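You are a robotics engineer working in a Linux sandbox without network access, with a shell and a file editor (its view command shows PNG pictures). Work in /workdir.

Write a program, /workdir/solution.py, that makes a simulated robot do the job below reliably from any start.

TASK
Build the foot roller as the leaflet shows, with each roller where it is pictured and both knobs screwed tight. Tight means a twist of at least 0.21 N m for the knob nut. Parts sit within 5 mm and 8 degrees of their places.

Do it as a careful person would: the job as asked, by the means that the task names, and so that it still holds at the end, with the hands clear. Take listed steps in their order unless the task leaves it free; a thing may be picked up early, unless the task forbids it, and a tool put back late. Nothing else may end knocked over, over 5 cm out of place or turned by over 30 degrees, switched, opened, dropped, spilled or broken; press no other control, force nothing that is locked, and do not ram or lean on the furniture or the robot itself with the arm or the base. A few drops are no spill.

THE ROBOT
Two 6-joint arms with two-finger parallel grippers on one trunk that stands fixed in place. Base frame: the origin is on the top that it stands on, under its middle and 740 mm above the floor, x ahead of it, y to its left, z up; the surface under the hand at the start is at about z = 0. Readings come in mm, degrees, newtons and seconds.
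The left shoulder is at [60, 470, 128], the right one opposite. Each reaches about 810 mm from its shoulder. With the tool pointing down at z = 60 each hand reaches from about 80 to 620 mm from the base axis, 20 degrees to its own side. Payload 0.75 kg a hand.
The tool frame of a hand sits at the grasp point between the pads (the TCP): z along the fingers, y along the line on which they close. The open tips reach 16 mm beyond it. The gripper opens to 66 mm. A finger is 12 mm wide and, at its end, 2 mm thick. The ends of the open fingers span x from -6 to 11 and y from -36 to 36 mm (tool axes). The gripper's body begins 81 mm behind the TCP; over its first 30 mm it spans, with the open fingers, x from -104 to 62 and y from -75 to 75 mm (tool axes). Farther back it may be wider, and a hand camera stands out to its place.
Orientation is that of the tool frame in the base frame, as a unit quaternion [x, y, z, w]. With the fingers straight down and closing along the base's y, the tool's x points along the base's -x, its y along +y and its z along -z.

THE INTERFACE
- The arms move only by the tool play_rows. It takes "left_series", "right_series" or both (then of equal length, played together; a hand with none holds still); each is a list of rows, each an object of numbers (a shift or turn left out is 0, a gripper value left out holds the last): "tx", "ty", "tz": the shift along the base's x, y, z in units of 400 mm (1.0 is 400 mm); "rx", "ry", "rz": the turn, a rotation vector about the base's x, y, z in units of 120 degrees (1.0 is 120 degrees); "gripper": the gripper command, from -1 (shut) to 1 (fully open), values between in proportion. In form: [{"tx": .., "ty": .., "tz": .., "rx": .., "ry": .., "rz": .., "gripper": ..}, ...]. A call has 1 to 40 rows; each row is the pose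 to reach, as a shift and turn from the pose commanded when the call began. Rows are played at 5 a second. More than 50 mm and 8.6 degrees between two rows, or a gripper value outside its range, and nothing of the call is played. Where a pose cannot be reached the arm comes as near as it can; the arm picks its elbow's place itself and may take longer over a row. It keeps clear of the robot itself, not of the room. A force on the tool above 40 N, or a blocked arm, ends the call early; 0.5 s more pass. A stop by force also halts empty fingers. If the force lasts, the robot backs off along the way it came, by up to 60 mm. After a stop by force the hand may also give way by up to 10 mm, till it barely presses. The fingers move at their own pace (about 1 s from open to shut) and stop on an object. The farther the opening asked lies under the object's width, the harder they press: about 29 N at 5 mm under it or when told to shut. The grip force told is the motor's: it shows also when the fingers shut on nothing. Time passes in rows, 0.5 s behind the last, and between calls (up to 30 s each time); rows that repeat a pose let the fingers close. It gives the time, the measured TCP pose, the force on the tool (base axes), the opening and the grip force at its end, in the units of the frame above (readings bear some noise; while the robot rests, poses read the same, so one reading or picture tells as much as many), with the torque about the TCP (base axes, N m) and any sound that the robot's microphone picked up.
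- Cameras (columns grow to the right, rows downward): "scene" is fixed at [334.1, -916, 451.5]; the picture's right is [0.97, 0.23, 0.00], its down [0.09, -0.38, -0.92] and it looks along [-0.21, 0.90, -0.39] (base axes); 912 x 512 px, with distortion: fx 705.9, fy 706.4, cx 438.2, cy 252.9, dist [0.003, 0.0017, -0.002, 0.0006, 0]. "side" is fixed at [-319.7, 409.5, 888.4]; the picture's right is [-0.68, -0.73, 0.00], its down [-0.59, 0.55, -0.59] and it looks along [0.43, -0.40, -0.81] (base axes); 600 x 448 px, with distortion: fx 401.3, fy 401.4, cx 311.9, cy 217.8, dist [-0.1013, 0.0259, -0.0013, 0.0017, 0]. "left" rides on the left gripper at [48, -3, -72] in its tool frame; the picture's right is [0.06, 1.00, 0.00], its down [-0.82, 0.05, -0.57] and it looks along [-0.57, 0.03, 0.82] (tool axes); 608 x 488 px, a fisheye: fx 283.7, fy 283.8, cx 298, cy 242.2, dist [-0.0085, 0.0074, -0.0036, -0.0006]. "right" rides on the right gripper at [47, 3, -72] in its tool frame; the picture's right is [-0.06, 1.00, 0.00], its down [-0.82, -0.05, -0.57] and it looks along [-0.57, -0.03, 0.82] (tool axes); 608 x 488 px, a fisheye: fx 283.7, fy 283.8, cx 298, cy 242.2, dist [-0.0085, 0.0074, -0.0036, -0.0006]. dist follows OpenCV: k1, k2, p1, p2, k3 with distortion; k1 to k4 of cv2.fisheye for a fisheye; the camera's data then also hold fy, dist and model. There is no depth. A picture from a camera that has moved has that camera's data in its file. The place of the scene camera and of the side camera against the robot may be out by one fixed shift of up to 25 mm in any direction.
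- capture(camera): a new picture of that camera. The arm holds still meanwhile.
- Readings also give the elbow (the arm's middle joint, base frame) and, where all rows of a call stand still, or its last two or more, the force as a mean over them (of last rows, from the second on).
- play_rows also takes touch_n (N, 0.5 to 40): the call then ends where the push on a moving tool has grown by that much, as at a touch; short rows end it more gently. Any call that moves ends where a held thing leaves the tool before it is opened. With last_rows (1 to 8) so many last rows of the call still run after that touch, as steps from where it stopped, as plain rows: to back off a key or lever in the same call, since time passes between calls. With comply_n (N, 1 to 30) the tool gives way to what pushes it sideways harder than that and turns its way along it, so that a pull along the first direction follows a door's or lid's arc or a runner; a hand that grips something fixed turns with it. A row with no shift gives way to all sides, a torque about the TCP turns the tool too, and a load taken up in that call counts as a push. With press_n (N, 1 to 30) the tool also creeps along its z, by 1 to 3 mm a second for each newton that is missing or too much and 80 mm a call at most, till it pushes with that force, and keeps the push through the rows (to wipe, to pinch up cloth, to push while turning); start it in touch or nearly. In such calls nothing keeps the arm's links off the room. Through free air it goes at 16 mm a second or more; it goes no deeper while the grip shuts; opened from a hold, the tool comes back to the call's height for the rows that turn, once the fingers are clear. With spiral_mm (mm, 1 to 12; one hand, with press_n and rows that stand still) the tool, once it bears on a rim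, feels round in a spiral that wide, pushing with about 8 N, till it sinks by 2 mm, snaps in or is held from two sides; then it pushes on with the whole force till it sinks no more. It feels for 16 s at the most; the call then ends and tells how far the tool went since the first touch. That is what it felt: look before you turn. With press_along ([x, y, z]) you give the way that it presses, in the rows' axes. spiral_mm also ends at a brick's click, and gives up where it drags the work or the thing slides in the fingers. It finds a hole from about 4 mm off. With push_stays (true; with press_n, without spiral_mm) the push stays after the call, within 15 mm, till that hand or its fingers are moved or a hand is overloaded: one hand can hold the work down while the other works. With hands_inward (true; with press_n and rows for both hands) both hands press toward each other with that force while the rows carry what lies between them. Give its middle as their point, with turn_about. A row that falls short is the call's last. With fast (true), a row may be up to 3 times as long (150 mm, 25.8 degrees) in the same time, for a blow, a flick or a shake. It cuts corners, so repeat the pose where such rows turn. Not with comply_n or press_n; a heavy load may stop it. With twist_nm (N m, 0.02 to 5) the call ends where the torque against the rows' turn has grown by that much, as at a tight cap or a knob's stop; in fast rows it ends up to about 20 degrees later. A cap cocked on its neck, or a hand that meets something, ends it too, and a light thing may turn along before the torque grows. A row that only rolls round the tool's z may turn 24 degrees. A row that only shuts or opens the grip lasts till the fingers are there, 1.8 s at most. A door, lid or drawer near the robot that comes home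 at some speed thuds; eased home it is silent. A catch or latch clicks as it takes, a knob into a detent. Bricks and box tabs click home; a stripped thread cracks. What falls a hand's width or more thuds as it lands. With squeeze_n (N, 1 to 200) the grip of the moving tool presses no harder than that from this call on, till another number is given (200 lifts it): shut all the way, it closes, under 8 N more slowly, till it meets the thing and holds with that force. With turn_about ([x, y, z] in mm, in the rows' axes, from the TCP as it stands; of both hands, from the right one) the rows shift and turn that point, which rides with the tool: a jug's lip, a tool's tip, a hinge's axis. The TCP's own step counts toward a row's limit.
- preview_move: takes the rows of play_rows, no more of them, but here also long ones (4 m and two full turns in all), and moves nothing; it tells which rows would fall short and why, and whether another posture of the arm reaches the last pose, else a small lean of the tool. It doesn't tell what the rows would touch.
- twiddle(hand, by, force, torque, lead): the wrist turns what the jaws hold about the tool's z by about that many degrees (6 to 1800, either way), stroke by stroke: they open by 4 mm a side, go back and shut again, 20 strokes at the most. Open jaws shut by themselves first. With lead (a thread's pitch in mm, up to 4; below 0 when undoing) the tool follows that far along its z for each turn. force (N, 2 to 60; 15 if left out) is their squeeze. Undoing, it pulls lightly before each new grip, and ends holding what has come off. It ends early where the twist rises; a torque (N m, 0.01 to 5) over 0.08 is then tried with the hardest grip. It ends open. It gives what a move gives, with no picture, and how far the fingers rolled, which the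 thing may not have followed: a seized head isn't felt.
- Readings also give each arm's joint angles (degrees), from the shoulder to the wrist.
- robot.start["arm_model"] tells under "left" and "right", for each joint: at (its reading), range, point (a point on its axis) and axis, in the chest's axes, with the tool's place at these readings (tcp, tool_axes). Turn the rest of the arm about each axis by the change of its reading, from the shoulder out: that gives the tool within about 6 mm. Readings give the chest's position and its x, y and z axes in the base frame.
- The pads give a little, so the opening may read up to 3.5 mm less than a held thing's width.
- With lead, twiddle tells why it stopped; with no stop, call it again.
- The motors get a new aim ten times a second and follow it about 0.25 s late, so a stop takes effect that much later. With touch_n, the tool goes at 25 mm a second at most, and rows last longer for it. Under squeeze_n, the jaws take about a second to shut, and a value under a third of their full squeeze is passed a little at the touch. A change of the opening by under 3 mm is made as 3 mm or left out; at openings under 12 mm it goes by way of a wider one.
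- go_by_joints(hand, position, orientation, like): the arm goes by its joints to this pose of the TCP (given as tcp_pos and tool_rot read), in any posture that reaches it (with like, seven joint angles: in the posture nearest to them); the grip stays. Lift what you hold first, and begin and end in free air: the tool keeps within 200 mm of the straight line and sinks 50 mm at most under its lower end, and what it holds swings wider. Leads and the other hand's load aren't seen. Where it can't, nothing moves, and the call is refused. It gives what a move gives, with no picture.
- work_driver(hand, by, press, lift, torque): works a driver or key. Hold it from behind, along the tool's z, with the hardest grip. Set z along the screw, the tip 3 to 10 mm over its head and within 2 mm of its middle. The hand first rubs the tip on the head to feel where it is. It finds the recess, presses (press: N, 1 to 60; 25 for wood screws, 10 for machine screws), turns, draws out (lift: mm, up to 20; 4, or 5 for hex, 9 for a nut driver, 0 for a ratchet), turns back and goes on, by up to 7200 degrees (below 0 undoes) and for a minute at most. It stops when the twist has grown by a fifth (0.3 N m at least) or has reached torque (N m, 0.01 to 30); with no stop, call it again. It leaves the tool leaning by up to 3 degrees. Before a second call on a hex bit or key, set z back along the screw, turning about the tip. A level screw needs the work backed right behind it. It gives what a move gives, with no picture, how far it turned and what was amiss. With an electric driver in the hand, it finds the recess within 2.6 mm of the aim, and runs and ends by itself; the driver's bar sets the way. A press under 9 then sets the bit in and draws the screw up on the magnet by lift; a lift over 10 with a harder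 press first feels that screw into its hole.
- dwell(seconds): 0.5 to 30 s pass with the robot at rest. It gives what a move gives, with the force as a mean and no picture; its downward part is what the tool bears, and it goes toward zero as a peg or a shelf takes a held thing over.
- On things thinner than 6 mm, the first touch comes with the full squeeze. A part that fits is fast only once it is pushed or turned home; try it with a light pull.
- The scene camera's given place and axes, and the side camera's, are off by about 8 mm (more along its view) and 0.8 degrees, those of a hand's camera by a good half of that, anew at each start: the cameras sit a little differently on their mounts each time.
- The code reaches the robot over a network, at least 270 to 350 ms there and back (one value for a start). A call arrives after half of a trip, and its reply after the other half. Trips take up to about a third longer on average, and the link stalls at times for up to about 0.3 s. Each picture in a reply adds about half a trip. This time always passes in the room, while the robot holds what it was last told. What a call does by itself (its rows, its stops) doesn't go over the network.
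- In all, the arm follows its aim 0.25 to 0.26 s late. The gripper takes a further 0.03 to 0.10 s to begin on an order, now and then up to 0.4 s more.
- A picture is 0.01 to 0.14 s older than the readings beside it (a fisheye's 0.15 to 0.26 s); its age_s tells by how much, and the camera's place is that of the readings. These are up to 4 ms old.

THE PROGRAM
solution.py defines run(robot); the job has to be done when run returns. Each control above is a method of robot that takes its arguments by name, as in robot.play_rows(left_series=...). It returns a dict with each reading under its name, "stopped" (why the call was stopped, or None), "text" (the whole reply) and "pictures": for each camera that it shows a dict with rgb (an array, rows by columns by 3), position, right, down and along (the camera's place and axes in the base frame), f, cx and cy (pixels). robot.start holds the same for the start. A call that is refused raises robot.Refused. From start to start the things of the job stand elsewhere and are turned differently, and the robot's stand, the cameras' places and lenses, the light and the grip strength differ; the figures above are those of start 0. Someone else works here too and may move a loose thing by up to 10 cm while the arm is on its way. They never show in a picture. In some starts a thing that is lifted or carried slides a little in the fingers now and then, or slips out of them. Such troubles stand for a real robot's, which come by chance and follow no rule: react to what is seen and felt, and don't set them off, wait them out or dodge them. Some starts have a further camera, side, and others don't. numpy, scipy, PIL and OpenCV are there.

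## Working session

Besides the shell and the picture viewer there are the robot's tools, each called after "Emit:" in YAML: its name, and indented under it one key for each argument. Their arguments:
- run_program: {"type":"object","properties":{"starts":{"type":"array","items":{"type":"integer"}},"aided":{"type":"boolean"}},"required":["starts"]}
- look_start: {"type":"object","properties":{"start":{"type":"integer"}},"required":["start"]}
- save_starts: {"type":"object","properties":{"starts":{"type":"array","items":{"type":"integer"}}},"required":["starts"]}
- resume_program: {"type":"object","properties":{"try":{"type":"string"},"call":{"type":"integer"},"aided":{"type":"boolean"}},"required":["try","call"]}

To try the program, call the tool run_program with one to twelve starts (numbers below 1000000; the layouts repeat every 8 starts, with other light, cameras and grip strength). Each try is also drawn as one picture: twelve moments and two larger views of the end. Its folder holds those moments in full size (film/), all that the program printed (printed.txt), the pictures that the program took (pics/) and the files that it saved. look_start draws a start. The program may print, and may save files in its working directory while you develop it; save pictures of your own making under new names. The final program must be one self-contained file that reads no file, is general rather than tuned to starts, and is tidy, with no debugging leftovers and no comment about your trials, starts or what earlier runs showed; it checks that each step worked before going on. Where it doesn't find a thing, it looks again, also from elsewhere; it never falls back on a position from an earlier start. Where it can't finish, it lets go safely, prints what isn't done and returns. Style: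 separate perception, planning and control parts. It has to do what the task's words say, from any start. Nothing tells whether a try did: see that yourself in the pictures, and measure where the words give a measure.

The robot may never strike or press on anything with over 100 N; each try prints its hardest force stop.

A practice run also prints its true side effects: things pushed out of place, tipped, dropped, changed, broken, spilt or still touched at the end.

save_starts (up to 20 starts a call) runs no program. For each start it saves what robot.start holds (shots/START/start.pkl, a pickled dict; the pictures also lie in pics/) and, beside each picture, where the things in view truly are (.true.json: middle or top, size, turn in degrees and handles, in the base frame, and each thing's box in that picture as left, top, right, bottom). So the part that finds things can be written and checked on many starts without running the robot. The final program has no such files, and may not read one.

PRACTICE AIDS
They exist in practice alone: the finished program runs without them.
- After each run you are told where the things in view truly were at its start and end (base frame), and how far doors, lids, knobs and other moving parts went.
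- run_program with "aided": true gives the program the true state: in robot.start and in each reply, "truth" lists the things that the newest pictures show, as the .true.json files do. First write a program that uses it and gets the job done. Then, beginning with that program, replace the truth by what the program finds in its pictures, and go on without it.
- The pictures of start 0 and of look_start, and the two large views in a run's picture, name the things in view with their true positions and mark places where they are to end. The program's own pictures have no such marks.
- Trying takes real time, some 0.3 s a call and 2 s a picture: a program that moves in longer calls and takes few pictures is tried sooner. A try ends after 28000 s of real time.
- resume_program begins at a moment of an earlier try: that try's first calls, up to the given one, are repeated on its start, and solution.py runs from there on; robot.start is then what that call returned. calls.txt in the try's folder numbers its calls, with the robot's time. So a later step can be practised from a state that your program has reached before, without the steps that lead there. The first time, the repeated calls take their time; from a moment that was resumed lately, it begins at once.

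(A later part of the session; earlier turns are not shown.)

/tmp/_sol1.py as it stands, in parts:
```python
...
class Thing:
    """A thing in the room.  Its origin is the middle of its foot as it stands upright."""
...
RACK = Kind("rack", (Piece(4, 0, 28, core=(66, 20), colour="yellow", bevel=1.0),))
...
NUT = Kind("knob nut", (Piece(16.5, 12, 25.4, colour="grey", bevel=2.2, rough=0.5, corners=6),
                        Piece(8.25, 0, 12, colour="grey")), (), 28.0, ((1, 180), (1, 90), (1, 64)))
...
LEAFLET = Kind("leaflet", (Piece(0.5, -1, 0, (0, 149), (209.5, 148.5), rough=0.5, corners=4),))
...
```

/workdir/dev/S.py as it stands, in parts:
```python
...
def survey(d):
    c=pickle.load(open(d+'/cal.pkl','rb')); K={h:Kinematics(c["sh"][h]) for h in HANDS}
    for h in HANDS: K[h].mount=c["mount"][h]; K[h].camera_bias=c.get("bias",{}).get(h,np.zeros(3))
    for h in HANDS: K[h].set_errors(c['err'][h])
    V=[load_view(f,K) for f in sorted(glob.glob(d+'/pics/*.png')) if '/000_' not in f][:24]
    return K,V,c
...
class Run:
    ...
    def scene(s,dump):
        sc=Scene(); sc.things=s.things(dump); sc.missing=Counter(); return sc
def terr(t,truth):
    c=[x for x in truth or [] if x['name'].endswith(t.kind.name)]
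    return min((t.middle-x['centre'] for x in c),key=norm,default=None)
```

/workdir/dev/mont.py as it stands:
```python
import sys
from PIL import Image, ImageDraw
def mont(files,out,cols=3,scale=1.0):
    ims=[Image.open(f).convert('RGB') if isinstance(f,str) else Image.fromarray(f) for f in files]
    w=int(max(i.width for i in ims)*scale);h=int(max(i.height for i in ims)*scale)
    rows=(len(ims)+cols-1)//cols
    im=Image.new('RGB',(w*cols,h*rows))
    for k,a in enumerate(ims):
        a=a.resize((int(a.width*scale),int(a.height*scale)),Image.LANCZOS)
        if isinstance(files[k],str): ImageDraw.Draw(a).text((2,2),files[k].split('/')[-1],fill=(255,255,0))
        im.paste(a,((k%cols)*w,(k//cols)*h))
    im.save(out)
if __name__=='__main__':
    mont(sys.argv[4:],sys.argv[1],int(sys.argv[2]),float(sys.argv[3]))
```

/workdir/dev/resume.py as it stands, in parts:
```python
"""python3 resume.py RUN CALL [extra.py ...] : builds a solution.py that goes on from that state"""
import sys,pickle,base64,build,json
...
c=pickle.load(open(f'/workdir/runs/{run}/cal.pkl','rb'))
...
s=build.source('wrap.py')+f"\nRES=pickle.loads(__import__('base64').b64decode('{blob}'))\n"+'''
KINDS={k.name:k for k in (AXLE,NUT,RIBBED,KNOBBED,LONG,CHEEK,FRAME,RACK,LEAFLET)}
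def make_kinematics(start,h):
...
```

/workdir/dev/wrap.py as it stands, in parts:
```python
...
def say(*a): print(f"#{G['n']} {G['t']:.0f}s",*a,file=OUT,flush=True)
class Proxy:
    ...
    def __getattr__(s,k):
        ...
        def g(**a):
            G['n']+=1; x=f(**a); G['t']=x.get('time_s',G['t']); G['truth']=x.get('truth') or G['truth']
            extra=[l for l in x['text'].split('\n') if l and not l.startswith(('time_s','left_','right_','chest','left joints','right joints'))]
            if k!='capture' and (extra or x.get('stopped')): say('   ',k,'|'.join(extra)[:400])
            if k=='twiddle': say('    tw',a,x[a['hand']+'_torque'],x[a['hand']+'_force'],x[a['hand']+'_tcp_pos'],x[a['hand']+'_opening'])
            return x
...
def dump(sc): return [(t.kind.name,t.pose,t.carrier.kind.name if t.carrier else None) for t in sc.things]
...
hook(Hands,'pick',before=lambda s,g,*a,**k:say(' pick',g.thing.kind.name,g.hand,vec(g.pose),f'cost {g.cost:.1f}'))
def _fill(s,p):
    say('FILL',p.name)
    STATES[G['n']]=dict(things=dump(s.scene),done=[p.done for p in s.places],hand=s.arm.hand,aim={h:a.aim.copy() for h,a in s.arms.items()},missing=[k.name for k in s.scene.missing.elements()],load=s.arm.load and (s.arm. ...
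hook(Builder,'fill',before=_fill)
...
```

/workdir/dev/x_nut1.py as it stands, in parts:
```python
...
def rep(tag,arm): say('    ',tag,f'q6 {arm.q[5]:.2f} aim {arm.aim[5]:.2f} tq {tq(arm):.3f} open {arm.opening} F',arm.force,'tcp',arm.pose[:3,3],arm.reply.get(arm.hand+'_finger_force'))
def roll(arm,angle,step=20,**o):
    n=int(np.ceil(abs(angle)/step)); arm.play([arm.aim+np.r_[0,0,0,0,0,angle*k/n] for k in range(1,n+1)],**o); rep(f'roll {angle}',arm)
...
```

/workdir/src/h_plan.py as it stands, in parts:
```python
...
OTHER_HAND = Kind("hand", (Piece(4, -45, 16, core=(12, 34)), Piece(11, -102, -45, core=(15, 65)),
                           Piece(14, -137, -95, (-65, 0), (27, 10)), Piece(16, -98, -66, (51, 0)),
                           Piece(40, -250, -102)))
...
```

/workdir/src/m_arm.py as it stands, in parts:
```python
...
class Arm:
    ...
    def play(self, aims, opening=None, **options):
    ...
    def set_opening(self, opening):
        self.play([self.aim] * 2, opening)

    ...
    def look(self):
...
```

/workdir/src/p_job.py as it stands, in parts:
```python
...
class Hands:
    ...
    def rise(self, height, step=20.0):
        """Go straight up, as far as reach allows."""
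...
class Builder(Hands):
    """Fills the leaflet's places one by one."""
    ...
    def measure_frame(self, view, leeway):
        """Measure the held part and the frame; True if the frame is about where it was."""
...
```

```bash
cd /workdir; cut -c1-260 runs/015_start3/out.txt
```

```text
#430 911s FILL left knob nut
#430 911s  pick knob nut left [ 54.4  97.0  21.5   9.4 180.0] cost 4.5
#434 927s    track knob nut ok 0.67/38 [ 54.1  96.6   0.5 -24.2   0.0] d [-0.3 -0.4  0.0] err[2.1 0.6 0.2] ttilt 0 tyaw -72
#436 931s    track knob nut ok 0.69/86 [ 53.9  96.5   0.4 -25.3   0.0] d [-0.2 -0.1 -0.2] err[1.9 0.5 0.1] ttilt 0 tyaw -72
#436 931s    settle True 0 [-0.6 -1.1  0.9] [-0.1 -0.3 -1.2] F [-0.1  0.2  0.9]
#438 935s    settle True 1 [ 0.0 -0.3  0.3] [-0.1  0.5  0.2] F [ 0.8 -0.3  1.5]
#439 937s    grip 30.2
#442 943s    track_held knob nut ok 0.73/65 [ 52.8  96.3 187.1 -25.7   0.2] d [ 0.6 -0.4  0.8] err[2.8 0.3 0.8] ttilt 0 tyaw -72
#444 950s    track_held knob nut ok 0.66/65 [198.5  85.0 178.5  84.9   0.3] d [ 0.0 -0.1 -0.2] err[3.5 1.9 0.2] ttilt 0 tyaw 39
#444 950s    track frame ok 0.70/153 [ 161.1   11.4   -0.4 -110.3    0.0] d [0.7 0.2 0.2] err[ 3.1  3.4 -0.9] ttilt 0 tyaw -110
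#446 954s    settle True 0 [0.2 0.2 0.1] [ 0.1 -0.0  0.2] F [ 1.2 -3.6  0.8]
#447 954s    track_held knob nut ok 0.79/66 [188.4 104.2 169.7  84.5   0.1] d [-0.1  0.2  0.2] err[3.4 2.2 0.4] ttilt 1 tyaw 38
#448 958s    move miss [ 0.1  0.4  0.6 -0.4  0.0  0.3] F [-0.3 -1.2 10.5] foot [188.9 104.5 157.2] 
#448 958s      placed q6 -5.08 aim -5.03 tq 0.027 open 30.2 F [-0.3 -1.2 10.5] tcp [188.9 103.8 177.1] 32.6
#449 961s      roll 120 q6 114.20 aim 114.97 tq -0.040 open 30.2 F [-0.9  3.3  5.5] tcp [188.2 104.3 176.8] 33.6
#450 961s    track_held knob nut ok 0.65/65 [188.5 103.8 157.0 -34.5   0.5] d [-0.0 -0.0  0.1] err[2.6 1.9 0.7] ttilt 0 tyaw -81
#451 963s      open q6 114.48 aim 114.97 tq 0.020 open 44.2 F [ 0.0  0.3 -0.3] tcp [188.7 104.4 176.8] 0.0
#452 965s      roll -120 q6 -4.72 aim -5.03 tq 0.030 open 44.2 F [-0.4  0.2 -0.1] tcp [189.0 105.0 175.5] 0.0
#453 967s    grip 29.8
#453 967s      shut q6 -5.16 aim -5.03 tq -0.012 open 29.8 F [-0.3  0.8  3.8] tcp [189.2 105.1 175.4] 33.8
#454 970s      roll 120 q6 114.15 aim 114.97 tq -0.018 open 29.8 F [-0.9 -0.3 -0.4] tcp [189.3 105.0 175.1] 33.0
#455 970s    track_held knob nut ok 0.66/65 [188.6 104.7 156.9 -34.4   0.2] d [-1.3  0.0  1.7] err[2.6 1.7 0.6] ttilt 0 tyaw 160
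#456 972s      open q6 114.59 aim 114.97 tq -0.022 open 43.8 F [-0.2  0.3  0.9] tcp [189.4 105.0 174.9] 0.0
#457 974s      roll -120 q6 -4.42 aim -5.03 tq 0.020 open 43.8 F [-0.1  0.4  0.0] tcp [189.6 104.5 174.3] 0.0
#458 975s    grip 29.8
#458 975s      shut q6 -5.19 aim -5.03 tq -0.022 open 29.8 F [ 0.3 -0.0  6.9] tcp [189.6 104.6 174.2] 33.3
#459 978s      roll 120 q6 114.25 aim 114.97 tq -0.016 open 29.8 F [-0.5  3.4 -0.7] tcp [189.6 104.9 173.9] 32.8
#460 978s    track_held knob nut ok 0.64/65 [189.6 104.7 156.1 -34.5   0.3] d [-0.5  0.1  2.1] err[1.7 1.7 0.8] ttilt 0 tyaw 40
#461 980s      open q6 114.53 aim 114.97 tq -0.002 open 43.8 F [-0.2  0.8  0.8] tcp [189.6 105.0 174.0] 0.2
#462 982s      roll -120 q6 -4.56 aim -5.03 tq -0.022 open 43.8 F [-0.9  0.1  0.5] tcp [189.3 104.7 173.7] 0.1
#463 984s    grip 29.2
#463 984s      shut q6 -5.16 aim -5.03 tq -0.031 open 29.2 F [ 0.0 -0.2  3.8] tcp [189.7 104.9 173.5] 32.9
#466 991s    track frame ok 0.66/201 [ 160.3   12.2   -0.6 -110.5    0.0] d [-0.8  0.8 -0.2] err[ 2.3  2.2 -1.1] ttilt 0 tyaw -111
#467 993s    settle True 1 [1.1 0.4 0.5] [ 0.2 -0.2 -0.4] F [-0.3  0.6  1.7]
#469 997s    settle True 1 [ 0.4 -0.6  0.2] [-0.1  0.2  0.1] F [0.0 0.0 0.8]
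#470 999s    grip 47.2
#470 999s      steady q6 25.10 aim 25.08 tq -0.024 open 47.2 F [ 0.3 -0.9  1.4] tcp [131.8 -62.6 145.9] 33.2
#471 999s    track frame ok 0.64/396 [ 160.1   12.9   -0.5 -110.5    0.0] d [-0.3  0.7  0.1] err[ 2.1  2.9 -1.0] ttilt 0 tyaw -111
#472 1004s      roll 120 q6 114.25 aim 114.97 tq -0.057 open 29.0 F [-0.8  2.6  0.1] tcp [189.6 104.8 172.8] 33.3
#473 1004s    track_held knob nut ok 0.68/64 [189.3 104.7 155.7 -34.5   0.3] d [-0.8 -0.0  2.8] err[2.3 1.7 0.4] ttilt 0 tyaw -81
#475 1008s      roll -120 q6 -4.87 aim -5.03 tq 0.030 open 44.0 F [-0.5  2.0 -0.8] tcp [189.4 105.2 172.9] 0.2
#476 1010s    grip 29.2
#476 1010s      shut q6 -5.36 aim -5.03 tq 0.073 open 29.2 F [-0.3  2.6  0.1] tcp [189.5 105.3 173.0] 33.3
#477 1015s      roll 120 q6 114.66 aim 114.97 tq -0.002 open 29.2 F [ 0.3 -1.1  5.4] tcp [190.3 105.0 172.6] 33.4
#478 1015s    track_held knob nut ok 0.68/64 [189.5 104.6 155.7 -34.6   0.3] d [-1.2 -0.0  3.1] err[2.5 1.6 0.4] ttilt 0 tyaw 159
#480 1020s      roll -120 q6 -4.50 aim -5.03 tq -0.022 open 44.2 F [ 1.5 -0.9  1.3] tcp [189.8 104.8 172.0] 0.1
#481 1022s    grip 29.2
#481 1022s      shut q6 -5.21 aim -5.03 tq 0.002 open 29.2 F [ 0.5 -0.8  1.7] tcp [189.9 104.9 171.9] 32.7
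#482 1026s      roll 120 q6 114.55 aim 114.97 tq -0.068 open 29.2 F [-0.5  3.2 -0.3] tcp [189.9 105.1 171.5] 33.1
#483 1026s    track_held knob nut ok 0.68/65 [189.3 105.1 155.1 -34.6   0.5] d [-0.9 -0.0  3.6] err[ 2.4  2.0 -0.2] ttilt 0 tyaw 40
#485 1031s      roll -120 q6 -4.33 aim -5.03 tq 0.029 open 44.2 F [ 0.6 -2.2  1.1] tcp [189.6 105.0 171.6] 0.0
#486 1032s    grip 29.0
#486 1032s      shut q6 -5.14 aim -5.03 tq 0.008 open 29.0 F [ 0.1 -1.1  2.1] tcp [189.9 105.2 171.5] 33.3
#487 1037s      roll 120 q6 114.39 aim 114.97 tq -0.050 open 29.0 F [0.2 1.5 2.5] tcp [190.1 105.0 171.1] 33.1
#488 1037s    track_held knob nut ok 0.67/62 [189.7 104.8 154.8 -34.4   0.5] d [-1.0 -0.0  3.7] err[2.8 1.8 0.5] ttilt 0 tyaw -80
#490 1042s      roll -120 q6 -4.49 aim -5.03 tq 0.019 open 44.0 F [ 0.0  1.1 -0.9] tcp [189.8 105.5 171.0] 0.1
#491 1043s    grip 29.0
#491 1043s      shut q6 -5.42 aim -5.03 tq 0.062 open 29.0 F [-0.5  2.2  0.4] tcp [189.8 105.5 171.0] 32.8
#492 1048s      roll 120 q6 114.52 aim 114.97 tq -0.004 open 29.0 F [-0.3  2.3  0.1] tcp [190.4 105.1 170.8] 33.2
#493 1048s    track_held knob nut ok 0.67/62 [189.6 105.1 154.8 -34.5   0.5] d [-1.4 -0.0  3.8] err[2.7 2.0 0.5] ttilt 0 tyaw 160
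#495 1052s      roll -120 q6 -4.63 aim -5.03 tq -0.009 open 44.0 F [ 0.0  0.4 -1.0] tcp [190.0 104.9 170.7] 0.1
#496 1054s    grip 29.2
#496 1054s      shut q6 -5.26 aim -5.03 tq 0.040 open 29.2 F [0.3 0.9 0.9] tcp [189.6 104.9 171.0] 33.6
#497 1059s      roll 120 q6 114.55 aim 114.97 tq -0.026 open 29.2 F [-0.6  2.1  0.7] tcp [190.6 105.2 170.8] 33.2
#498 1059s    track_held knob nut ok 0.65/63 [190.2 104.7 154.2 -34.4   0.6] d [-0.4 -0.0  3.4] err[ 2.4  1.6 -0.1] ttilt 0 tyaw 40
#500 1063s      roll -120 q6 -4.52 aim -5.03 tq 0.022 open 44.2 F [0.7 0.3 0.1] tcp [189.7 104.8 170.7] 0.2
#501 1064s    grip 29.0
#501 1064s      shut q6 -5.28 aim -5.03 tq -0.019 open 29.0 F [0.5 1.4 0.6] tcp [190.2 105.0 170.8] 32.9
#502 1069s      roll 120 q6 114.62 aim 114.97 tq -0.022 open 29.0 F [ 0.5  0.9 -5.9] tcp [190.3 105.2 170.8] 33.0
#503 1069s    track_held knob nut ok 0.66/63 [190.1 104.9 154.0 -34.7   0.6] d [-0.5 -0.0  3.3] err[2.2 1.8 0.7] ttilt 0 tyaw -80
#505 1074s      roll -120 q6 -4.79 aim -5.03 tq 0.021 open 44.0 F [-0.4  0.7  0.3] tcp [190.0 104.9 170.4] 0.1
#506 1076s    grip 29.0
#506 1076s      shut q6 -5.13 aim -5.03 tq 0.049 open 29.0 F [0.1 1.3 0.3] tcp [190.0 105.7 170.3] 33.0
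#507 1081s      roll 120 q6 114.15 aim 114.97 tq -0.052 open 29.0 F [0.2 3.0 0.8] tcp [190.8 105.3 169.9] 33.2
#508 1081s    track_held knob nut ok 0.66/62 [189.9 105.3 154.1 -34.5   0.6] d [-1.2 -0.0  3.7] err[2.9 2.2 0.8] ttilt 0 tyaw 160
#510 1085s      roll -120 q6 -4.61 aim -5.03 tq -0.048 open 44.0 F [ 0.4  1.7 -0.6] tcp [190.2 104.9 170.4] 0.0
#511 1087s    grip 29.5
#511 1087s      shut q6 -5.23 aim -5.03 tq 0.011 open 29.5 F [-0.3  0.5 -0.3] tcp [189.8 105.2 170.4] 32.7
#512 1092s      roll 120 q6 114.15 aim 114.97 tq -0.037 open 29.2 F [0.2 3.2 1.1] tcp [190.3 105.3 170.3] 33.4
#513 1092s    track_held knob nut ok 0.65/63 [190.0 105.1 153.4 -34.3   0.7] d [-0.3 -0.1  3.2] err[2.1 2.0 0.1] ttilt 0 tyaw 41
#515 1096s      roll -120 q6 -4.55 aim -5.03 tq 0.010 open 44.2 F [ 0.5 -0.2  0.3] tcp [189.7 104.6 170.3] 0.0
#516 1098s    grip 29.2
#516 1098s      shut q6 -5.21 aim -5.03 tq 0.013 open 29.2 F [-0.1  2.1  0.0] tcp [190.0 105.0 170.3] 33.2
#517 1103s      roll 120 q6 114.36 aim 114.97 tq -0.061 open 29.2 F [-0.4  1.7  0.1] tcp [190.7 105.2 170.1] 32.9
#518 1103s    track_held knob nut ok 0.66/64 [190.8 104.9 152.8 -34.3   0.7] d [-0.5 -0.0  2.6] err[1.9 1.8 0.5] ttilt 0 tyaw -79
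#520 1107s      roll -120 q6 -4.40 aim -5.03 tq 0.038 open 44.2 F [ 0.1 -0.3 -0.3] tcp [189.7 105.1 169.9] 0.0
#521 1108s    grip 29.0
#521 1108s      shut q6 -5.11 aim -5.03 tq -0.017 open 29.0 F [ 0.0  1.1 -0.2] tcp [190.5 105.4 170.0] 32.7
#521 1108s time_s: 1108.4
left_tcp_pos: [185.4, 103.2, 170.2]
left_tool_rot: [0.539, 0.842, -0.004, -0.011]
left_force: [-0.1, 1.1, -0.7]
left_mean force: [0.01, 1.14, -0.16]
left_torque: [-0.09, 0.12, 0.02]
left_opening: 29.0
left_finger_force: 32.7
left_joint angles: [70.6, 6.7, 0.0, 92.7, 1.2, 81.3, 5.2]
left_elbow: [90.9, 381.1, 419.0]
right_tcp_pos: [136.5, -68.4, 144.6]
right_tool_rot: [-0.546, 0.785, 0.155, 0.247]
right_force: [-0.7, 0.2, 5.3]
right_mean force: [0.17, -0.2, 4.99]
right_torque: [0.0, 0.02, -0.06]
right_opening: 47.2
right_finger_force: 32.7
right_joint angles: [83.8, -6.1, 0.0, 120.1, -16.5, 34.6, 25.1]
right_elbow: [62.9, -442.9, 432.9]
left joints allow a turn about the tool's z of: [180.0, -170.0]
chest position: [0.2, -0.0, 128.0]
chest axes: [[1.0, 0.0, 0.0], [0.0, 1.0, 0.0], [0.0, 0.0, 1.0]]
#522 1110s      still q6 -5.11 aim -5.03 tq 0.022 open 29.0 F [0.1 1.8 0.2] tcp [190.5 105.4 170.0] 32.9
#523 1111s      open q6 -5.15 aim -5.03 tq 0.009 open 44.0 F [ 0.2  0.0 -0.1] tcp [190.3 105.1 170.0] 0.0
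#524 1113s      roll -60 q6 -64.57 aim -65.03 tq 0.030 open 44.0 F [ 0.6 -0.3 -0.5] tcp [190.3 104.9 169.9] 0.0
#525 1114s    grip 29.2
#525 1114s      shut q6 -65.31 aim -65.03 tq -0.041 open 29.2 F [-0.1  1.3  0.5] tcp [190.2 105.6 170.0] 32.6
#526 1116s      roll 3 q6 -62.60 aim -62.03 tq -0.021 open 29.2 F [-0.2  1.9  0.6] tcp [190.3 105.6 169.9] 33.2
#527 1117s      roll 3 q6 -59.83 aim -59.03 tq -0.025 open 29.2 F [0.0 1.5 3.0] tcp [190.2 105.6 169.9] 32.9
#528 1118s      roll 3 q6 -56.37 aim -56.03 tq -0.037 open 29.2 F [0.2 0.0 2.5] tcp [190.2 105.6 169.9] 32.7
#529 1119s      roll 3 q6 -53.58 aim -53.03 tq -0.035 open 29.2 F [-0.1  1.5  0.8] tcp [190.2 105.6 169.9] 33.1
#530 1121s      roll 3 q6 -50.80 aim -50.03 tq -0.024 open 29.2 F [-0.2  1.0  0.4] tcp [190.2 105.6 169.9] 32.6
#531 1122s      roll 3 q6 -47.56 aim -47.03 tq -0.053 open 29.2 F [-1.2  0.4  0.1] tcp [190.2 105.6 169.9] 33.3
#532 1123s      roll 3 q6 -44.42 aim -44.03 tq -0.035 open 29.2 F [-0.2  0.8 -0.4] tcp [190.3 105.7 169.8] 33.4
#533 1124s      roll 3 q6 -41.71 aim -41.03 tq -0.025 open 29.2 F [-0.4  1.0  1.1] tcp [190.3 105.7 169.8] 33.5
#534 1126s      roll 3 q6 -38.59 aim -38.03 tq -0.045 open 29.2 F [-0.3  1.7  0.5] tcp [190.3 105.6 169.8] 33.2
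#535 1127s      roll 3 q6 -35.55 aim -35.03 tq -0.044 open 29.2 F [-1.5  1.6  0.0] tcp [190.3 105.6 169.8] 32.7
#536 1128s      roll 3 q6 -32.65 aim -32.03 tq -0.005 open 29.2 F [-1.0  1.3  0.4] tcp [190.4 105.6 169.8] 32.6
#537 1130s      roll 3 q6 -29.87 aim -29.03 tq -0.076 open 29.2 F [ 0.8 -0.2  2.2] tcp [190.4 105.6 169.7] 32.5
#538 1131s      roll 3 q6 -26.54 aim -26.03 tq -0.055 open 29.2 F [ 0.7 -0.8  1.3] tcp [190.4 105.6 169.7] 33.0
#539 1132s      roll 3 q6 -23.77 aim -23.03 tq -0.005 open 29.2 F [ 0.3 -0.3  2.6] tcp [190.4 105.7 169.7] 33.4
#540 1134s      roll 8 q6 -15.60 aim -15.03 tq -0.024 open 29.2 F [-0.1  0.6  0.0] tcp [190.4 105.7 169.7] 33.3
#541 1135s      roll 8 q6 -7.57 aim -7.03 tq -0.044 open 29.2 F [0.2 1.3 0.0] tcp [190.5 105.6 169.6] 32.9
#542 1137s      roll 8 q6 0.41 aim 0.97 tq -0.092 open 29.2 F [-0.5  2.7 -2.2] tcp [190.5 105.6 169.6] 32.8
#543 1139s      roll 8 q6 8.47 aim 8.97 tq -0.042 open 29.2 F [-0.2  1.3  0.2] tcp [190.6 105.6 169.6] 32.9
#544 1140s      roll 8 q6 16.34 aim 16.97 tq -0.052 open 29.0 F [-0.2  2.7  0.5] tcp [190.6 105.6 169.6] 33.6
#545 1142s      roll 8 q6 24.39 aim 24.97 tq -0.079 open 29.0 F [-0.4  3.8 -0.5] tcp [190.7 105.5 169.5] 33.2
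#546 1144s      roll 8 q6 32.17 aim 32.97 tq -0.010 open 29.0 F [ 0.8  2.3 -0.6] tcp [190.7 105.5 169.5] 32.6
#547 1145s      roll 8 q6 40.39 aim 40.97 tq -0.050 open 29.0 F [ 0.5 -0.1  0.7] tcp [190.7 105.5 169.5] 33.0
#548 1145s    track_held knob nut ok 0.67/63 [190.8 105.3 152.7  39.7   0.7] d [-0.4 -0.9  3.3] err[2.8 2.2 0.4] ttilt 0 tyaw 175
#549 1147s      open q6 40.98 aim 40.97 tq 0.043 open 46.0 F [-0.1  0.5 -0.4] tcp [189.2 105.2 169.6] 0.0
#552 1149s    track frame ok 0.65/401 [ 160.5   13.3   -0.6 -111.2    0.0] d [ 0.4  0.4 -0.2] err[ 2.5  2.3 -1.1] ttilt 0 tyaw -112
#555 1154s    track frame ok 0.63/279 [ 160.7   13.4   -0.5 -111.2    0.0] d [0.2 0.1 0.1] err[ 2.7  2.4 -1.0] ttilt 0 tyaw -112
```

```bash
cd /workdir/dev; tail -12 ../runs/015_start3/calls.txt; python3 - <<'E'
import pickle
f='/workdir/runs/015_start3/cal.pkl'; c=pickle.load(open(f,'rb'))
st=dict(c['states'][430]); st['aim']={h:next(m[3] for m in c['moves'] if m[0]>547 and m[1]==h) for h in('left','right')}
st['things']=[t for t in c['fits'][-1]['scene'] if t[0]!='hand']
c['states'][547]=st; pickle.dump(c,open(f,'wb'))
s=open('wrap.py').read()
s=s.replace('''def _fill(s,p):
    say('FILL',p.name)
    STATES''','''def _fill(s,p): say('FILL',p.name)
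def _state(s):
    STATES''').replace("            G['n']+=1; x=f(**a)","            G['B'] and hasattr(G['B'],'places') and _state(G['B']); G['n']+=1; x=f(**a)")
open('wrap.py','w').write(s)
s=open('resume.py').read().replace("FRAME,RACK,LEAFLET)","FRAME,RACK,LEAFLET,OTHER_HAND)"); open('resume.py','w').write(s)
s=open('S.py').read().replace("FRAME,RACK,LEAFLET)","FRAME,RACK,LEAFLET,OTHER_HAND)"); open('S.py','w').write(s)
E
head -5 x_nut1.py > x_nut2.py; cat >> x_nut2.py <<'E'
def _build(self):
    self.survey(); arm=self.arms['left']; other=self.arms['right']
    for k in range(10):
        arm.set_opening(44); roll(arm,-120,22); arm.set_opening(0); rep('shut',arm)
        roll(arm,120,6,twist_nm=0.1); arm.look(); say(terr(Thing(NUT,arm.pose)))
        if arm.reply['stopped']: break
    say(arm.reply['text'])
    arm.play([arm.aim]*3); rep('still',arm)
    arm.set_opening(44); rep('open',arm); roll(arm,-60,22); arm.set_opening(0); rep('shut',arm)
    for k in range(40):
        roll(arm,3 if k<24 else 6,2)
        if k%3==2: arm.look(); say(terr(Thing(NUT,arm.pose)),terr(self.scene.frame))
    arm.set_opening(46); rep('open',arm); self.rise(40); arm.look()
    self.arm=other; other.set_opening(66); self.rise(50); self.measure_frame(other.look(),10)
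    raise SystemExit
Builder.build=_build
E
python3 resume.py 015_start3 547 x_nut2.py
```

```text
544 1140.3 s play_rows
545 1142.0 s play_rows
546 1143.6 s play_rows
547 1145.3 s play_rows
548 1145.6 s capture
549 1147.4 s play_rows
550 1149.3 s play_rows
551 1149.7 s capture
552 1150.2 s capture
553 1152.4 s play_rows
554 1154.4 s play_rows
555 1154.8 s capture
```

Emit:
resume_program:
  try: "015_start3"
  call: 547
  aided: true

```text
start 3: the program ran to its end; ended at 1273 s after 89 calls; force stops 0; side effects: none; picture: runs/016_start3/film.png
truly, at the start (base frame, mm): roller frame middle [158.0, 7.0, 82.0], turned -111.0 degrees; axle middle [365.0, 258.0, 73.0], turned -120.0 degrees; axle middle [342.0, 218.0, 73.0], turned -120.0 degrees; axle middle [319.0, 178.0, 73.0], turned -120.0 degrees; ribbed roller middle [58.0, 176.0, 14.0], turned -101.0 degrees; knobbed roller middle [26.0, -177.0, 14.0], turned -77.0 degrees; knobbed roller middle [104.0, -277.0, 14.0], turned -89.0 degrees; ribbed roller middle [84.0, 286.0, 14.0], turned -92.0 degrees; ribbed roller middle [232.0, 171.0, 14.0], turned -84.0 degrees; knobbed roller middle [93.0, -185.0, 14.0], turned -115.0 degrees; knobbed roller middle [166.0, -213.0, 14.0], turned -90.0 degrees; ribbed roller middle [146.0, 269.0, 14.0], turned -122.0 degrees; long roller middle [221.0, 367.0, 27.0], turned -57.0 degrees; long roller middle [71.0, -347.0, 27.0], turned -86.0 degrees; top cheek middle [263.0, -290.0, 10.0], turned -97.0 degrees; knob nut middle [52.0, 96.0, 13.0], turned -72.0 degrees
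truly, at the end (base frame, mm): roller frame middle [155.0, -8.0, 82.0], turned -114.0 degrees; ribbed roller middle [183.0, 35.0, 88.0], turned -123.0 degrees; knobbed roller middle [183.0, 35.0, 115.0], turned -115.0 degrees; knobbed roller middle [141.0, -59.0, 34.0], turned -79.0 degrees; ribbed roller middle [142.0, -60.0, 115.0], turned 122.0 degrees; ribbed roller middle [141.0, -60.0, 61.0], turned -158.0 degrees; knobbed roller middle [141.0, -60.0, 88.0], turned -129.0 degrees; knobbed roller middle [183.0, 36.0, 61.0], turned -73.0 degrees; ribbed roller middle [184.0, 36.0, 34.0], turned 171.0 degrees; long roller middle [162.0, -12.0, 47.0], turned -130.0 degrees; long roller middle [162.0, -13.0, 101.0], turned 56.0 degrees; top cheek middle [155.0, -8.0, 141.0], turned -114.0 degrees; knob nut middle [188.0, 83.0, 163.0], turned -27.0 degrees; knob nut middle [51.0, -112.0, 13.0], turned -69.0 degrees; drilled block middle [342.0, 219.0, 13.0], turned -120.0 degrees; foot roller leaflet middle [449.0, -109.0, 133.0], turned -83.0 degrees
```

```bash
cd /workdir; cut -c1-200 runs/016_start3/out.txt | grep -v "^right_\|^chest\|^left_"
```

```text
#550 1150s      roll -120 q6 -78.54 aim -79.03 tq -0.009 open 44.0 F [ 0.1  0.5 -0.2] tcp [189.2 105.0 169.7] 0.0
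#551 1152s    grip 29.0
#551 1152s      shut q6 -79.13 aim -79.03 tq -0.017 open 29.0 F [-0.5  0.8  0.1] tcp [189.2 104.9 169.8] 32.9
#552 1157s      roll 120 q6 40.29 aim 40.97 tq -0.086 open 29.0 F [ 1.1  2.4 -0.6] tcp [192.1 106.3 169.5] 32.7
#553 1157s err[ 2.9  3.6 -8.4] ttilt 0 tyaw 56
#555 1161s      roll -120 q6 -78.53 aim -79.03 tq -0.019 open 44.0 F [-0.5  1.8 -0.8] tcp [189.4 105.1 169.8] 0.0
#556 1163s    grip 29.5
#556 1163s      shut q6 -79.38 aim -79.03 tq -0.006 open 29.5 F [-0.5  2.7 -0.7] tcp [189.7 105.0 170.0] 32.9
#557 1168s      roll 120 q6 40.23 aim 40.97 tq -0.054 open 29.5 F [ 1.7  0.3 -0.2] tcp [191.7 105.8 169.6] 33.2
#558 1168s err[ 2.8  3.3 -7.2] ttilt 0 tyaw -64
#560 1172s      roll -120 q6 -78.57 aim -79.03 tq 0.020 open 43.5 F [ 0.1  1.2 -0.1] tcp [189.3 105.3 169.8] 0.0
#561 1174s    grip 29.5
#561 1174s      shut q6 -79.31 aim -79.03 tq -0.038 open 29.5 F [-0.1  0.4 -0.1] tcp [189.0 105.0 169.9] 32.8
#562 1178s      roll 120 q6 40.10 aim 40.97 tq -0.056 open 29.5 F [ 0.8  2.8 -0.4] tcp [192.6 106.5 169.5] 32.6
#563 1178s err[ 3.5  4.1 -7.2] ttilt 0 tyaw 176
#565 1182s      roll -120 q6 -78.69 aim -79.03 tq -0.021 open 43.5 F [-0.1 -0.3  0.5] tcp [189.5 105.1 169.9] 0.0
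#566 1184s    grip 29.5
#566 1184s      shut q6 -79.16 aim -79.03 tq 0.036 open 29.5 F [0.0 0.4 0.1] tcp [189.3 104.9 170.0] 33.1
#567 1190s      roll 120 q6 40.12 aim 40.97 tq -0.097 open 29.2 F [0.3 0.0 0.2] tcp [192.6 106.1 169.7] 33.3
#568 1190s err[ 3.4  3.7 -7.2] ttilt 0 tyaw 57
#570 1194s      roll -120 q6 -78.45 aim -79.03 tq -0.033 open 44.2 F [-0.1  0.3 -1.6] tcp [189.7 105.4 169.7] 0.1
#571 1196s    grip 30.0
#571 1196s      shut q6 -79.03 aim -79.03 tq 0.028 open 30.0 F [-0.3  1.3 -0.3] tcp [189.6 105.0 169.8] 32.7
#572 1197s     play_rows stopped in row 4 (left hand): the torque grew by the amount asked; the commanded pose is now the measured one
#572 1197s      roll 120 q6 -67.22 aim -67.22 tq 0.099 open 30.0 F [ 0.1 -0.4  0.4] tcp [189.8 105.2 169.9] 32.8
#573 1197s err[ 0.8  2.5 -6.9] ttilt 0 tyaw 46
#573 1197s time_s: 1197.3
left joints allow a turn about the tool's z of: [240.0, -100.0]
stopped in row 4 (left hand): the torque grew by the amount asked; the commanded pose is now the measured one
#574 1199s      still q6 -67.67 aim -67.22 tq 0.074 open 30.0 F [-0.5  1.2  0.0] tcp [189.8 105.2 169.9] 33.2
#575 1201s      open q6 -67.91 aim -67.22 tq 0.028 open 44.0 F [ 0.2 -0.2  0.5] tcp [189.6 104.9 169.8] 0.0
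#576 1202s      roll -60 q6 -127.16 aim -127.22 tq 0.000 open 44.0 F [-0.5  0.6 -0.8] tcp [189.5 104.5 169.6] 0.0
#577 1204s    grip 29.2
#577 1204s      shut q6 -127.76 aim -127.22 tq 0.067 open 29.2 F [ 0.5 -1.9  0.6] tcp [189.8 104.3 169.6] 33.3
#578 1205s      roll 3 q6 -125.63 aim -124.22 tq -0.170 open 29.2 F [ 0.8 -3.2  5.0] tcp [189.9 104.3 169.5] 32.9
#579 1206s      roll 3 q6 -122.82 aim -121.22 tq -0.200 open 29.2 F [ 0.2 -1.2  2.2] tcp [189.9 104.3 169.5] 32.7
#580 1208s      roll 3 q6 -120.02 aim -118.22 tq -0.274 open 29.2 F [ 0.7 -2.1  2.5] tcp [189.9 104.3 169.5] 33.3
#581 1208s err[ 1.7  1.5 -7.2] ttilt 0 tyaw 39 err[ 2.5  2.3 -1.1] ttilt 0 tyaw -112
#582 1209s      roll 3 q6 -117.25 aim -115.22 tq -0.313 open 29.2 F [-0.5  0.0 -1.1] tcp [189.9 104.4 169.5] 33.0
#583 1210s      roll 3 q6 -114.79 aim -112.22 tq -0.321 open 29.2 F [-0.4 -2.3  1.0] tcp [189.9 104.4 169.5] 32.2
#584 1212s      roll 3 q6 -111.57 aim -109.22 tq -0.392 open 29.2 F [-0.6 -3.0  0.3] tcp [189.9 104.5 169.5] 32.7
#585 1212s err[ 1.7  1.7 -7.2] ttilt 0 tyaw 30 err[ 2.5  2.3 -1.1] ttilt 0 tyaw -112
#586 1214s      roll 3 q6 -108.79 aim -106.22 tq -0.443 open 29.2 F [-0.1 -3.6  3.3] tcp [189.9 104.6 169.5] 32.9
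#587 1215s      roll 3 q6 -106.26 aim -103.22 tq -0.459 open 29.2 F [ 0.3 -1.3 -0.4] tcp [189.9 104.6 169.5] 32.5
#588 1216s      roll 3 q6 -103.40 aim -100.22 tq -0.537 open 29.2 F [ 1.1 -2.7 -0.1] tcp [189.9 104.7 169.5] 33.2
#589 1216s err[ 0.8  1.7 -7.1] ttilt 0 tyaw 22 err[ 2.5  2.3 -1.1] ttilt 0 tyaw -112
#590 1218s      roll 3 q6 -100.63 aim -97.22 tq -0.558 open 29.2 F [ 0.4 -2.3  0.5] tcp [190.0 104.7 169.5] 32.7
#591 1219s      roll 3 q6 -97.58 aim -94.22 tq -0.632 open 29.2 F [ 0.4 -1.2 -0.3] tcp [190.3 104.8 169.6] 33.2
#592 1220s      roll 3 q6 -94.74 aim -91.22 tq -0.651 open 29.2 F [-0.3 -0.8  0.5] tcp [190.4 104.8 169.6] 33.0
#593 1220s err[ 1.1  2.2 -7.2] ttilt 0 tyaw 14 err[ 2.5  2.3 -1.1] ttilt 0 tyaw -112
#594 1222s      roll 3 q6 -91.91 aim -88.22 tq -0.673 open 29.2 F [ 0.2 -1.6  1.6] tcp [190.5 104.8 169.6] 33.2
#595 1224s      roll 3 q6 -89.11 aim -85.22 tq -0.765 open 29.2 F [-0.8 -1.6 -0.3] tcp [190.6 104.9 169.6] 33.0
#596 1225s      roll 3 q6 -86.08 aim -82.22 tq -0.793 open 29.2 F [ 0.4 -1.9 -0.9] tcp [190.8 104.9 169.6] 32.9
#597 1225s err[ 0.5  2.2 -7.3] ttilt 0 tyaw 6 err[ 2.5  2.3 -1.1] ttilt 0 tyaw -112
#598 1227s      roll 3 q6 -83.28 aim -79.22 tq -0.813 open 29.5 F [-0.7 -2.3 -0.6] tcp [190.8 105.0 169.5] 33.3
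#599 1228s      roll 3 q6 -80.58 aim -76.22 tq -0.880 open 29.5 F [ 1.1 -2.4  0.6] tcp [191.0 105.0 169.5] 33.2
#600 1229s      roll 3 q6 -77.72 aim -73.22 tq -0.920 open 29.5 F [ 0.9 -2.7  0.4] tcp [191.1 105.1 169.5] 33.0
#601 1229s err[ 0.8  2.3 -7.2] ttilt 0 tyaw -3 err[ 2.5  2.3 -1.1] ttilt 0 tyaw -112
#602 1231s      roll 3 q6 -75.13 aim -70.22 tq -0.950 open 29.5 F [ 0.6 -3.1  0.2] tcp [191.2 105.1 169.6] 33.4
#603 1232s      roll 3 q6 -72.15 aim -67.22 tq -0.958 open 29.5 F [ 1.4 -2.8  0.3] tcp [191.3 105.1 169.8] 33.6
#604 1234s      roll 3 q6 -69.61 aim -64.22 tq -0.997 open 29.5 F [ 1.7 -3.5 -0.1] tcp [191.5 105.1 169.8] 33.0
#605 1234s err[ 0.5  2.4 -7.0] ttilt 0 tyaw -10 err[ 2.5  2.3 -1.1] ttilt 0 tyaw -113
#606 1236s      roll 3 q6 -66.61 aim -61.22 tq -1.018 open 29.5 F [ 2.0 -3.6  0.6] tcp [191.7 105.2 169.7] 32.9
#607 1237s      roll 3 q6 -63.73 aim -58.22 tq -1.118 open 29.5 F [ 0.7 -2.4 -0.4] tcp [191.9 105.1 169.7] 33.1
#608 1238s      roll 3 q6 -60.93 aim -55.22 tq -1.187 open 29.5 F [ 1.3 -3.4  0.1] tcp [192.8 105.2 169.7] 33.5
#609 1238s err[ 0.3  2.5 -7.2] ttilt 0 tyaw -18 err[ 1.5  2.3 -1.1] ttilt 0 tyaw -113
#610 1240s      roll 6 q6 -54.92 aim -49.22 tq -1.137 open 29.8 F [ 0.8 -2.3  0.0] tcp [193.3 105.3 169.6] 32.9
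#611 1242s      roll 6 q6 -49.13 aim -43.22 tq -1.068 open 29.8 F [ 1.5 -2.0 -0.5] tcp [193.1 105.4 169.6] 32.5
#612 1243s      roll 6 q6 -42.02 aim -37.22 tq -0.959 open 29.8 F [0.5 0.3 0.8] tcp [193.5 105.6 169.7] 32.9
#613 1243s err[ 1.6  2.8 -7.1] ttilt 0 tyaw -23 err[ 1.5  2.3 -1.1] ttilt 0 tyaw -113
#614 1245s      roll 6 q6 -35.65 aim -31.22 tq -0.785 open 29.2 F [1.7 0.1 2.1] tcp [193.5 106.1 169.7] 32.9
#615 1246s      roll 6 q6 -30.84 aim -25.22 tq -1.083 open 29.5 F [ 0.9 -1.9  3.8] tcp [194.0 106.2 169.5] 32.7
#616 1248s      roll 6 q6 -24.34 aim -19.22 tq -0.991 open 29.5 F [1.7 2.0 0.0] tcp [194.7 106.6 169.4] 33.0
#617 1248s err[-1.3  6.0 -7.4] ttilt 1 tyaw -26 err[ 0.5  2.3 -1.1] ttilt 1 tyaw -115
#618 1250s      roll 6 q6 -17.39 aim -13.22 tq -0.799 open 29.0 F [1.0 3.9 5.9] tcp [195.6 107.6 169.6] 33.1
#619 1252s      roll 6 q6 -12.15 aim -7.22 tq -1.015 open 28.8 F [1.9 4.2 3.4] tcp [196.8 108.2 169.2] 32.9
#620 1253s      roll 6 q6 -4.33 aim -1.22 tq -0.542 open 27.8 F [3.7 8.5 0.3] tcp [198.0 109.6 169.5] 32.7
#621 1253s err[-0.7 11.3 -7.3] ttilt 1 tyaw -29 err[-0.5  4.3 -1.1] ttilt 1 tyaw -116
#622 1255s      roll 6 q6 0.86 aim 4.78 tq -0.663 open 27.2 F [4.8 6.7 6.1] tcp [199.1 110.6 169.5] 32.7
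#623 1256s      roll 6 q6 7.38 aim 10.78 tq -0.462 open 26.0 F [ 5.4 11.2  4.2] tcp [200.6 111.7 169.5] 33.2
#624 1258s      roll 6 q6 13.93 aim 16.78 tq -0.399 open 24.5 F [ 5.7 14.5  6.3] tcp [201.0 113.5 169.4] 32.4
#625 1258s err[ 1.5 17.0 -7.2] ttilt 1 tyaw -29 err[-1.5  5.3 -1.1] ttilt 1 tyaw -116
#626 1260s      roll 6 q6 19.49 aim 22.78 tq -0.558 open 23.5 F [ 6.0 12.9  6.8] tcp [202.6 114.3 169.5] 32.9
#627 1261s      roll 6 q6 26.21 aim 28.78 tq -0.361 open 22.0 F [ 6.0 17.5  6.9] tcp [204.2 115.3 169.4] 33.9
#628 1263s      roll 6 q6 31.86 aim 34.78 tq -0.354 open 20.0 F [ 7.9 16.2  6.9] tcp [204.4 116.5 169.4] 32.6
#629 1263s err[ 6.8 21.1 -7.2] ttilt 0 tyaw -29 err[-0.5  7.3 -1.1] ttilt 0 tyaw -116
#630 1265s      roll 6 q6 38.49 aim 40.78 tq -0.150 open 17.5 F [10.2 17.2  7.7] tcp [205.8 117.3 169.5] 33.3
#631 1266s      open q6 39.53 aim 40.78 tq 0.029 open 46.5 F [1.3 4.2 0.8] tcp [190.9 107.6 169.5] 0.1
#636 1272s    track frame ok 0.58/167 [ 165.9   12.6   -0.2 -113.2    0.0] d [ 5.4 -0.7  0.4] err[10.9 20.6 -0.7] ttilt 0 tyaw -114
```

```bash
cd /workdir; grep -l "left the tool\|slipped" runs/*/out.txt; grep -B7 -A10 "left the tool" runs/01[0-3]*/out.txt | cut -c6-250 | head -70; for r in runs/013_*; do tail -2 $r/out.txt | cut -c1-200; grep -c FILL $r/out.txt; done
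```

```text
runs/010_start3/out.txt
010_start3/out.txt-#552 894s FILL knobbed roller of step 3
010_start3/out.txt-#552 894s  pick knobbed roller right [ 108.7 -273.3   22.1 -105.0  180.0] cost 2.4
010_start3/out.txt-#556 907s    track knobbed roller ok 0.79/66 [ 108.7 -273.4    1.1    0.0    0.0] d [ 0.1 -0.1 -0.1] err[4.7 3.6 0.6] ttilt 0 tyaw -89
010_start3/out.txt-#558 911s    track knobbed roller ok 0.69/199 [ 108.9 -273.3    0.8    0.0    0.0] d [ 0.2  0.1 -0.2] err[4.9 3.7 0.3] ttilt 0 tyaw -89
010_start3/out.txt-#559 912s    settle True 1 [-1.2 -0.3  0.0] [-0.1  0.1 -0.2] F [ 0.5  2.3 -0.3]
010_start3/out.txt-#562 917s    settle True 2 [ 0.3  0.2 -0.5] [-0.3 -0.2 -0.0] F [ 0.3  1.8 -0.9]
010_start3/out.txt-#563 919s    grip 36.8
010_start3/out.txt:#565 925s     play_rows heard: thud|stopped in row 11 (right hand): the held thing left the tool; the commanded pose is now the measured one
010_start3/out.txt-#565 925s TROUBLE the knobbed roller slipped out of the fingers
010_start3/out.txt-#574 944s   stock [('knobbed roller', array([ 127.5, -284.6,    0.5,    0.0,    0.0]), 'err[ 4.5  3.4 -0.0] ttilt 0 tyaw -61')] missing []
010_start3/out.txt-#574 944s FILL knobbed roller of step 3
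010_start3/out.txt-#574 944s  pick knobbed roller right [ 170.0 -209.8   22.3 -120.0  180.0] cost 2.4
010_start3/out.txt-#577 949s    track knobbed roller ok 0.81/67 [ 170.0 -209.6    1.3    0.0    0.0] d [-0.0  0.2 -0.0] err[4.0 3.4 0.8] ttilt 0 tyaw -90
010_start3/out.txt-#579 953s    track knobbed roller ok 0.71/199 [ 170.1 -209.6    1.0    0.0    0.0] d [ 0.1  0.1 -0.3] err[4.1 3.4 0.5] ttilt 0 tyaw -90
010_start3/out.txt-#580 954s    settle True 1 [ 0.2 -0.7 -0.4] [-0.1 -0.2  0.1] F [0.2 1.4 1.8]
010_start3/out.txt-#581 957s    settle True 0 [ 0.8  0.4 -1.1] [ 0.3  0.2 -0.2] F [ 1.0 -0.3  1.7]
010_start3/out.txt-#582 959s    grip 35.8
010_start3/out.txt-#585 965s    track_held knobbed roller ok 0.69/192 [ 170.7 -211.7  184.7    0.5    0.8] d [-2.4  0.3  0.6] err[4.6 4.2 0.2] ttilt 0 tyaw -90
Refused: row 4 steps farther than a row can; nothing moved

8
Refused: row 4 steps farther than a row can; nothing moved

7
#461 1162s     twiddle fingers rolled: 0.0|strokes: 0|stopped: the jaws are shut, and hold nothing
#461 1162s     tw {'hand': 'left', 'by': 1800, 'force': 15, 'torque': 0.35, 'lead': 1.0} [-0.05, -0.02, 0.02] [-0.6, -0.1, -0.1] [202.6, 102.7, 170.5] 0.0
15
#446 933s TROUBLE the ribbed roller is not where it was
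#446 933s END 12 cpu 46
17
```

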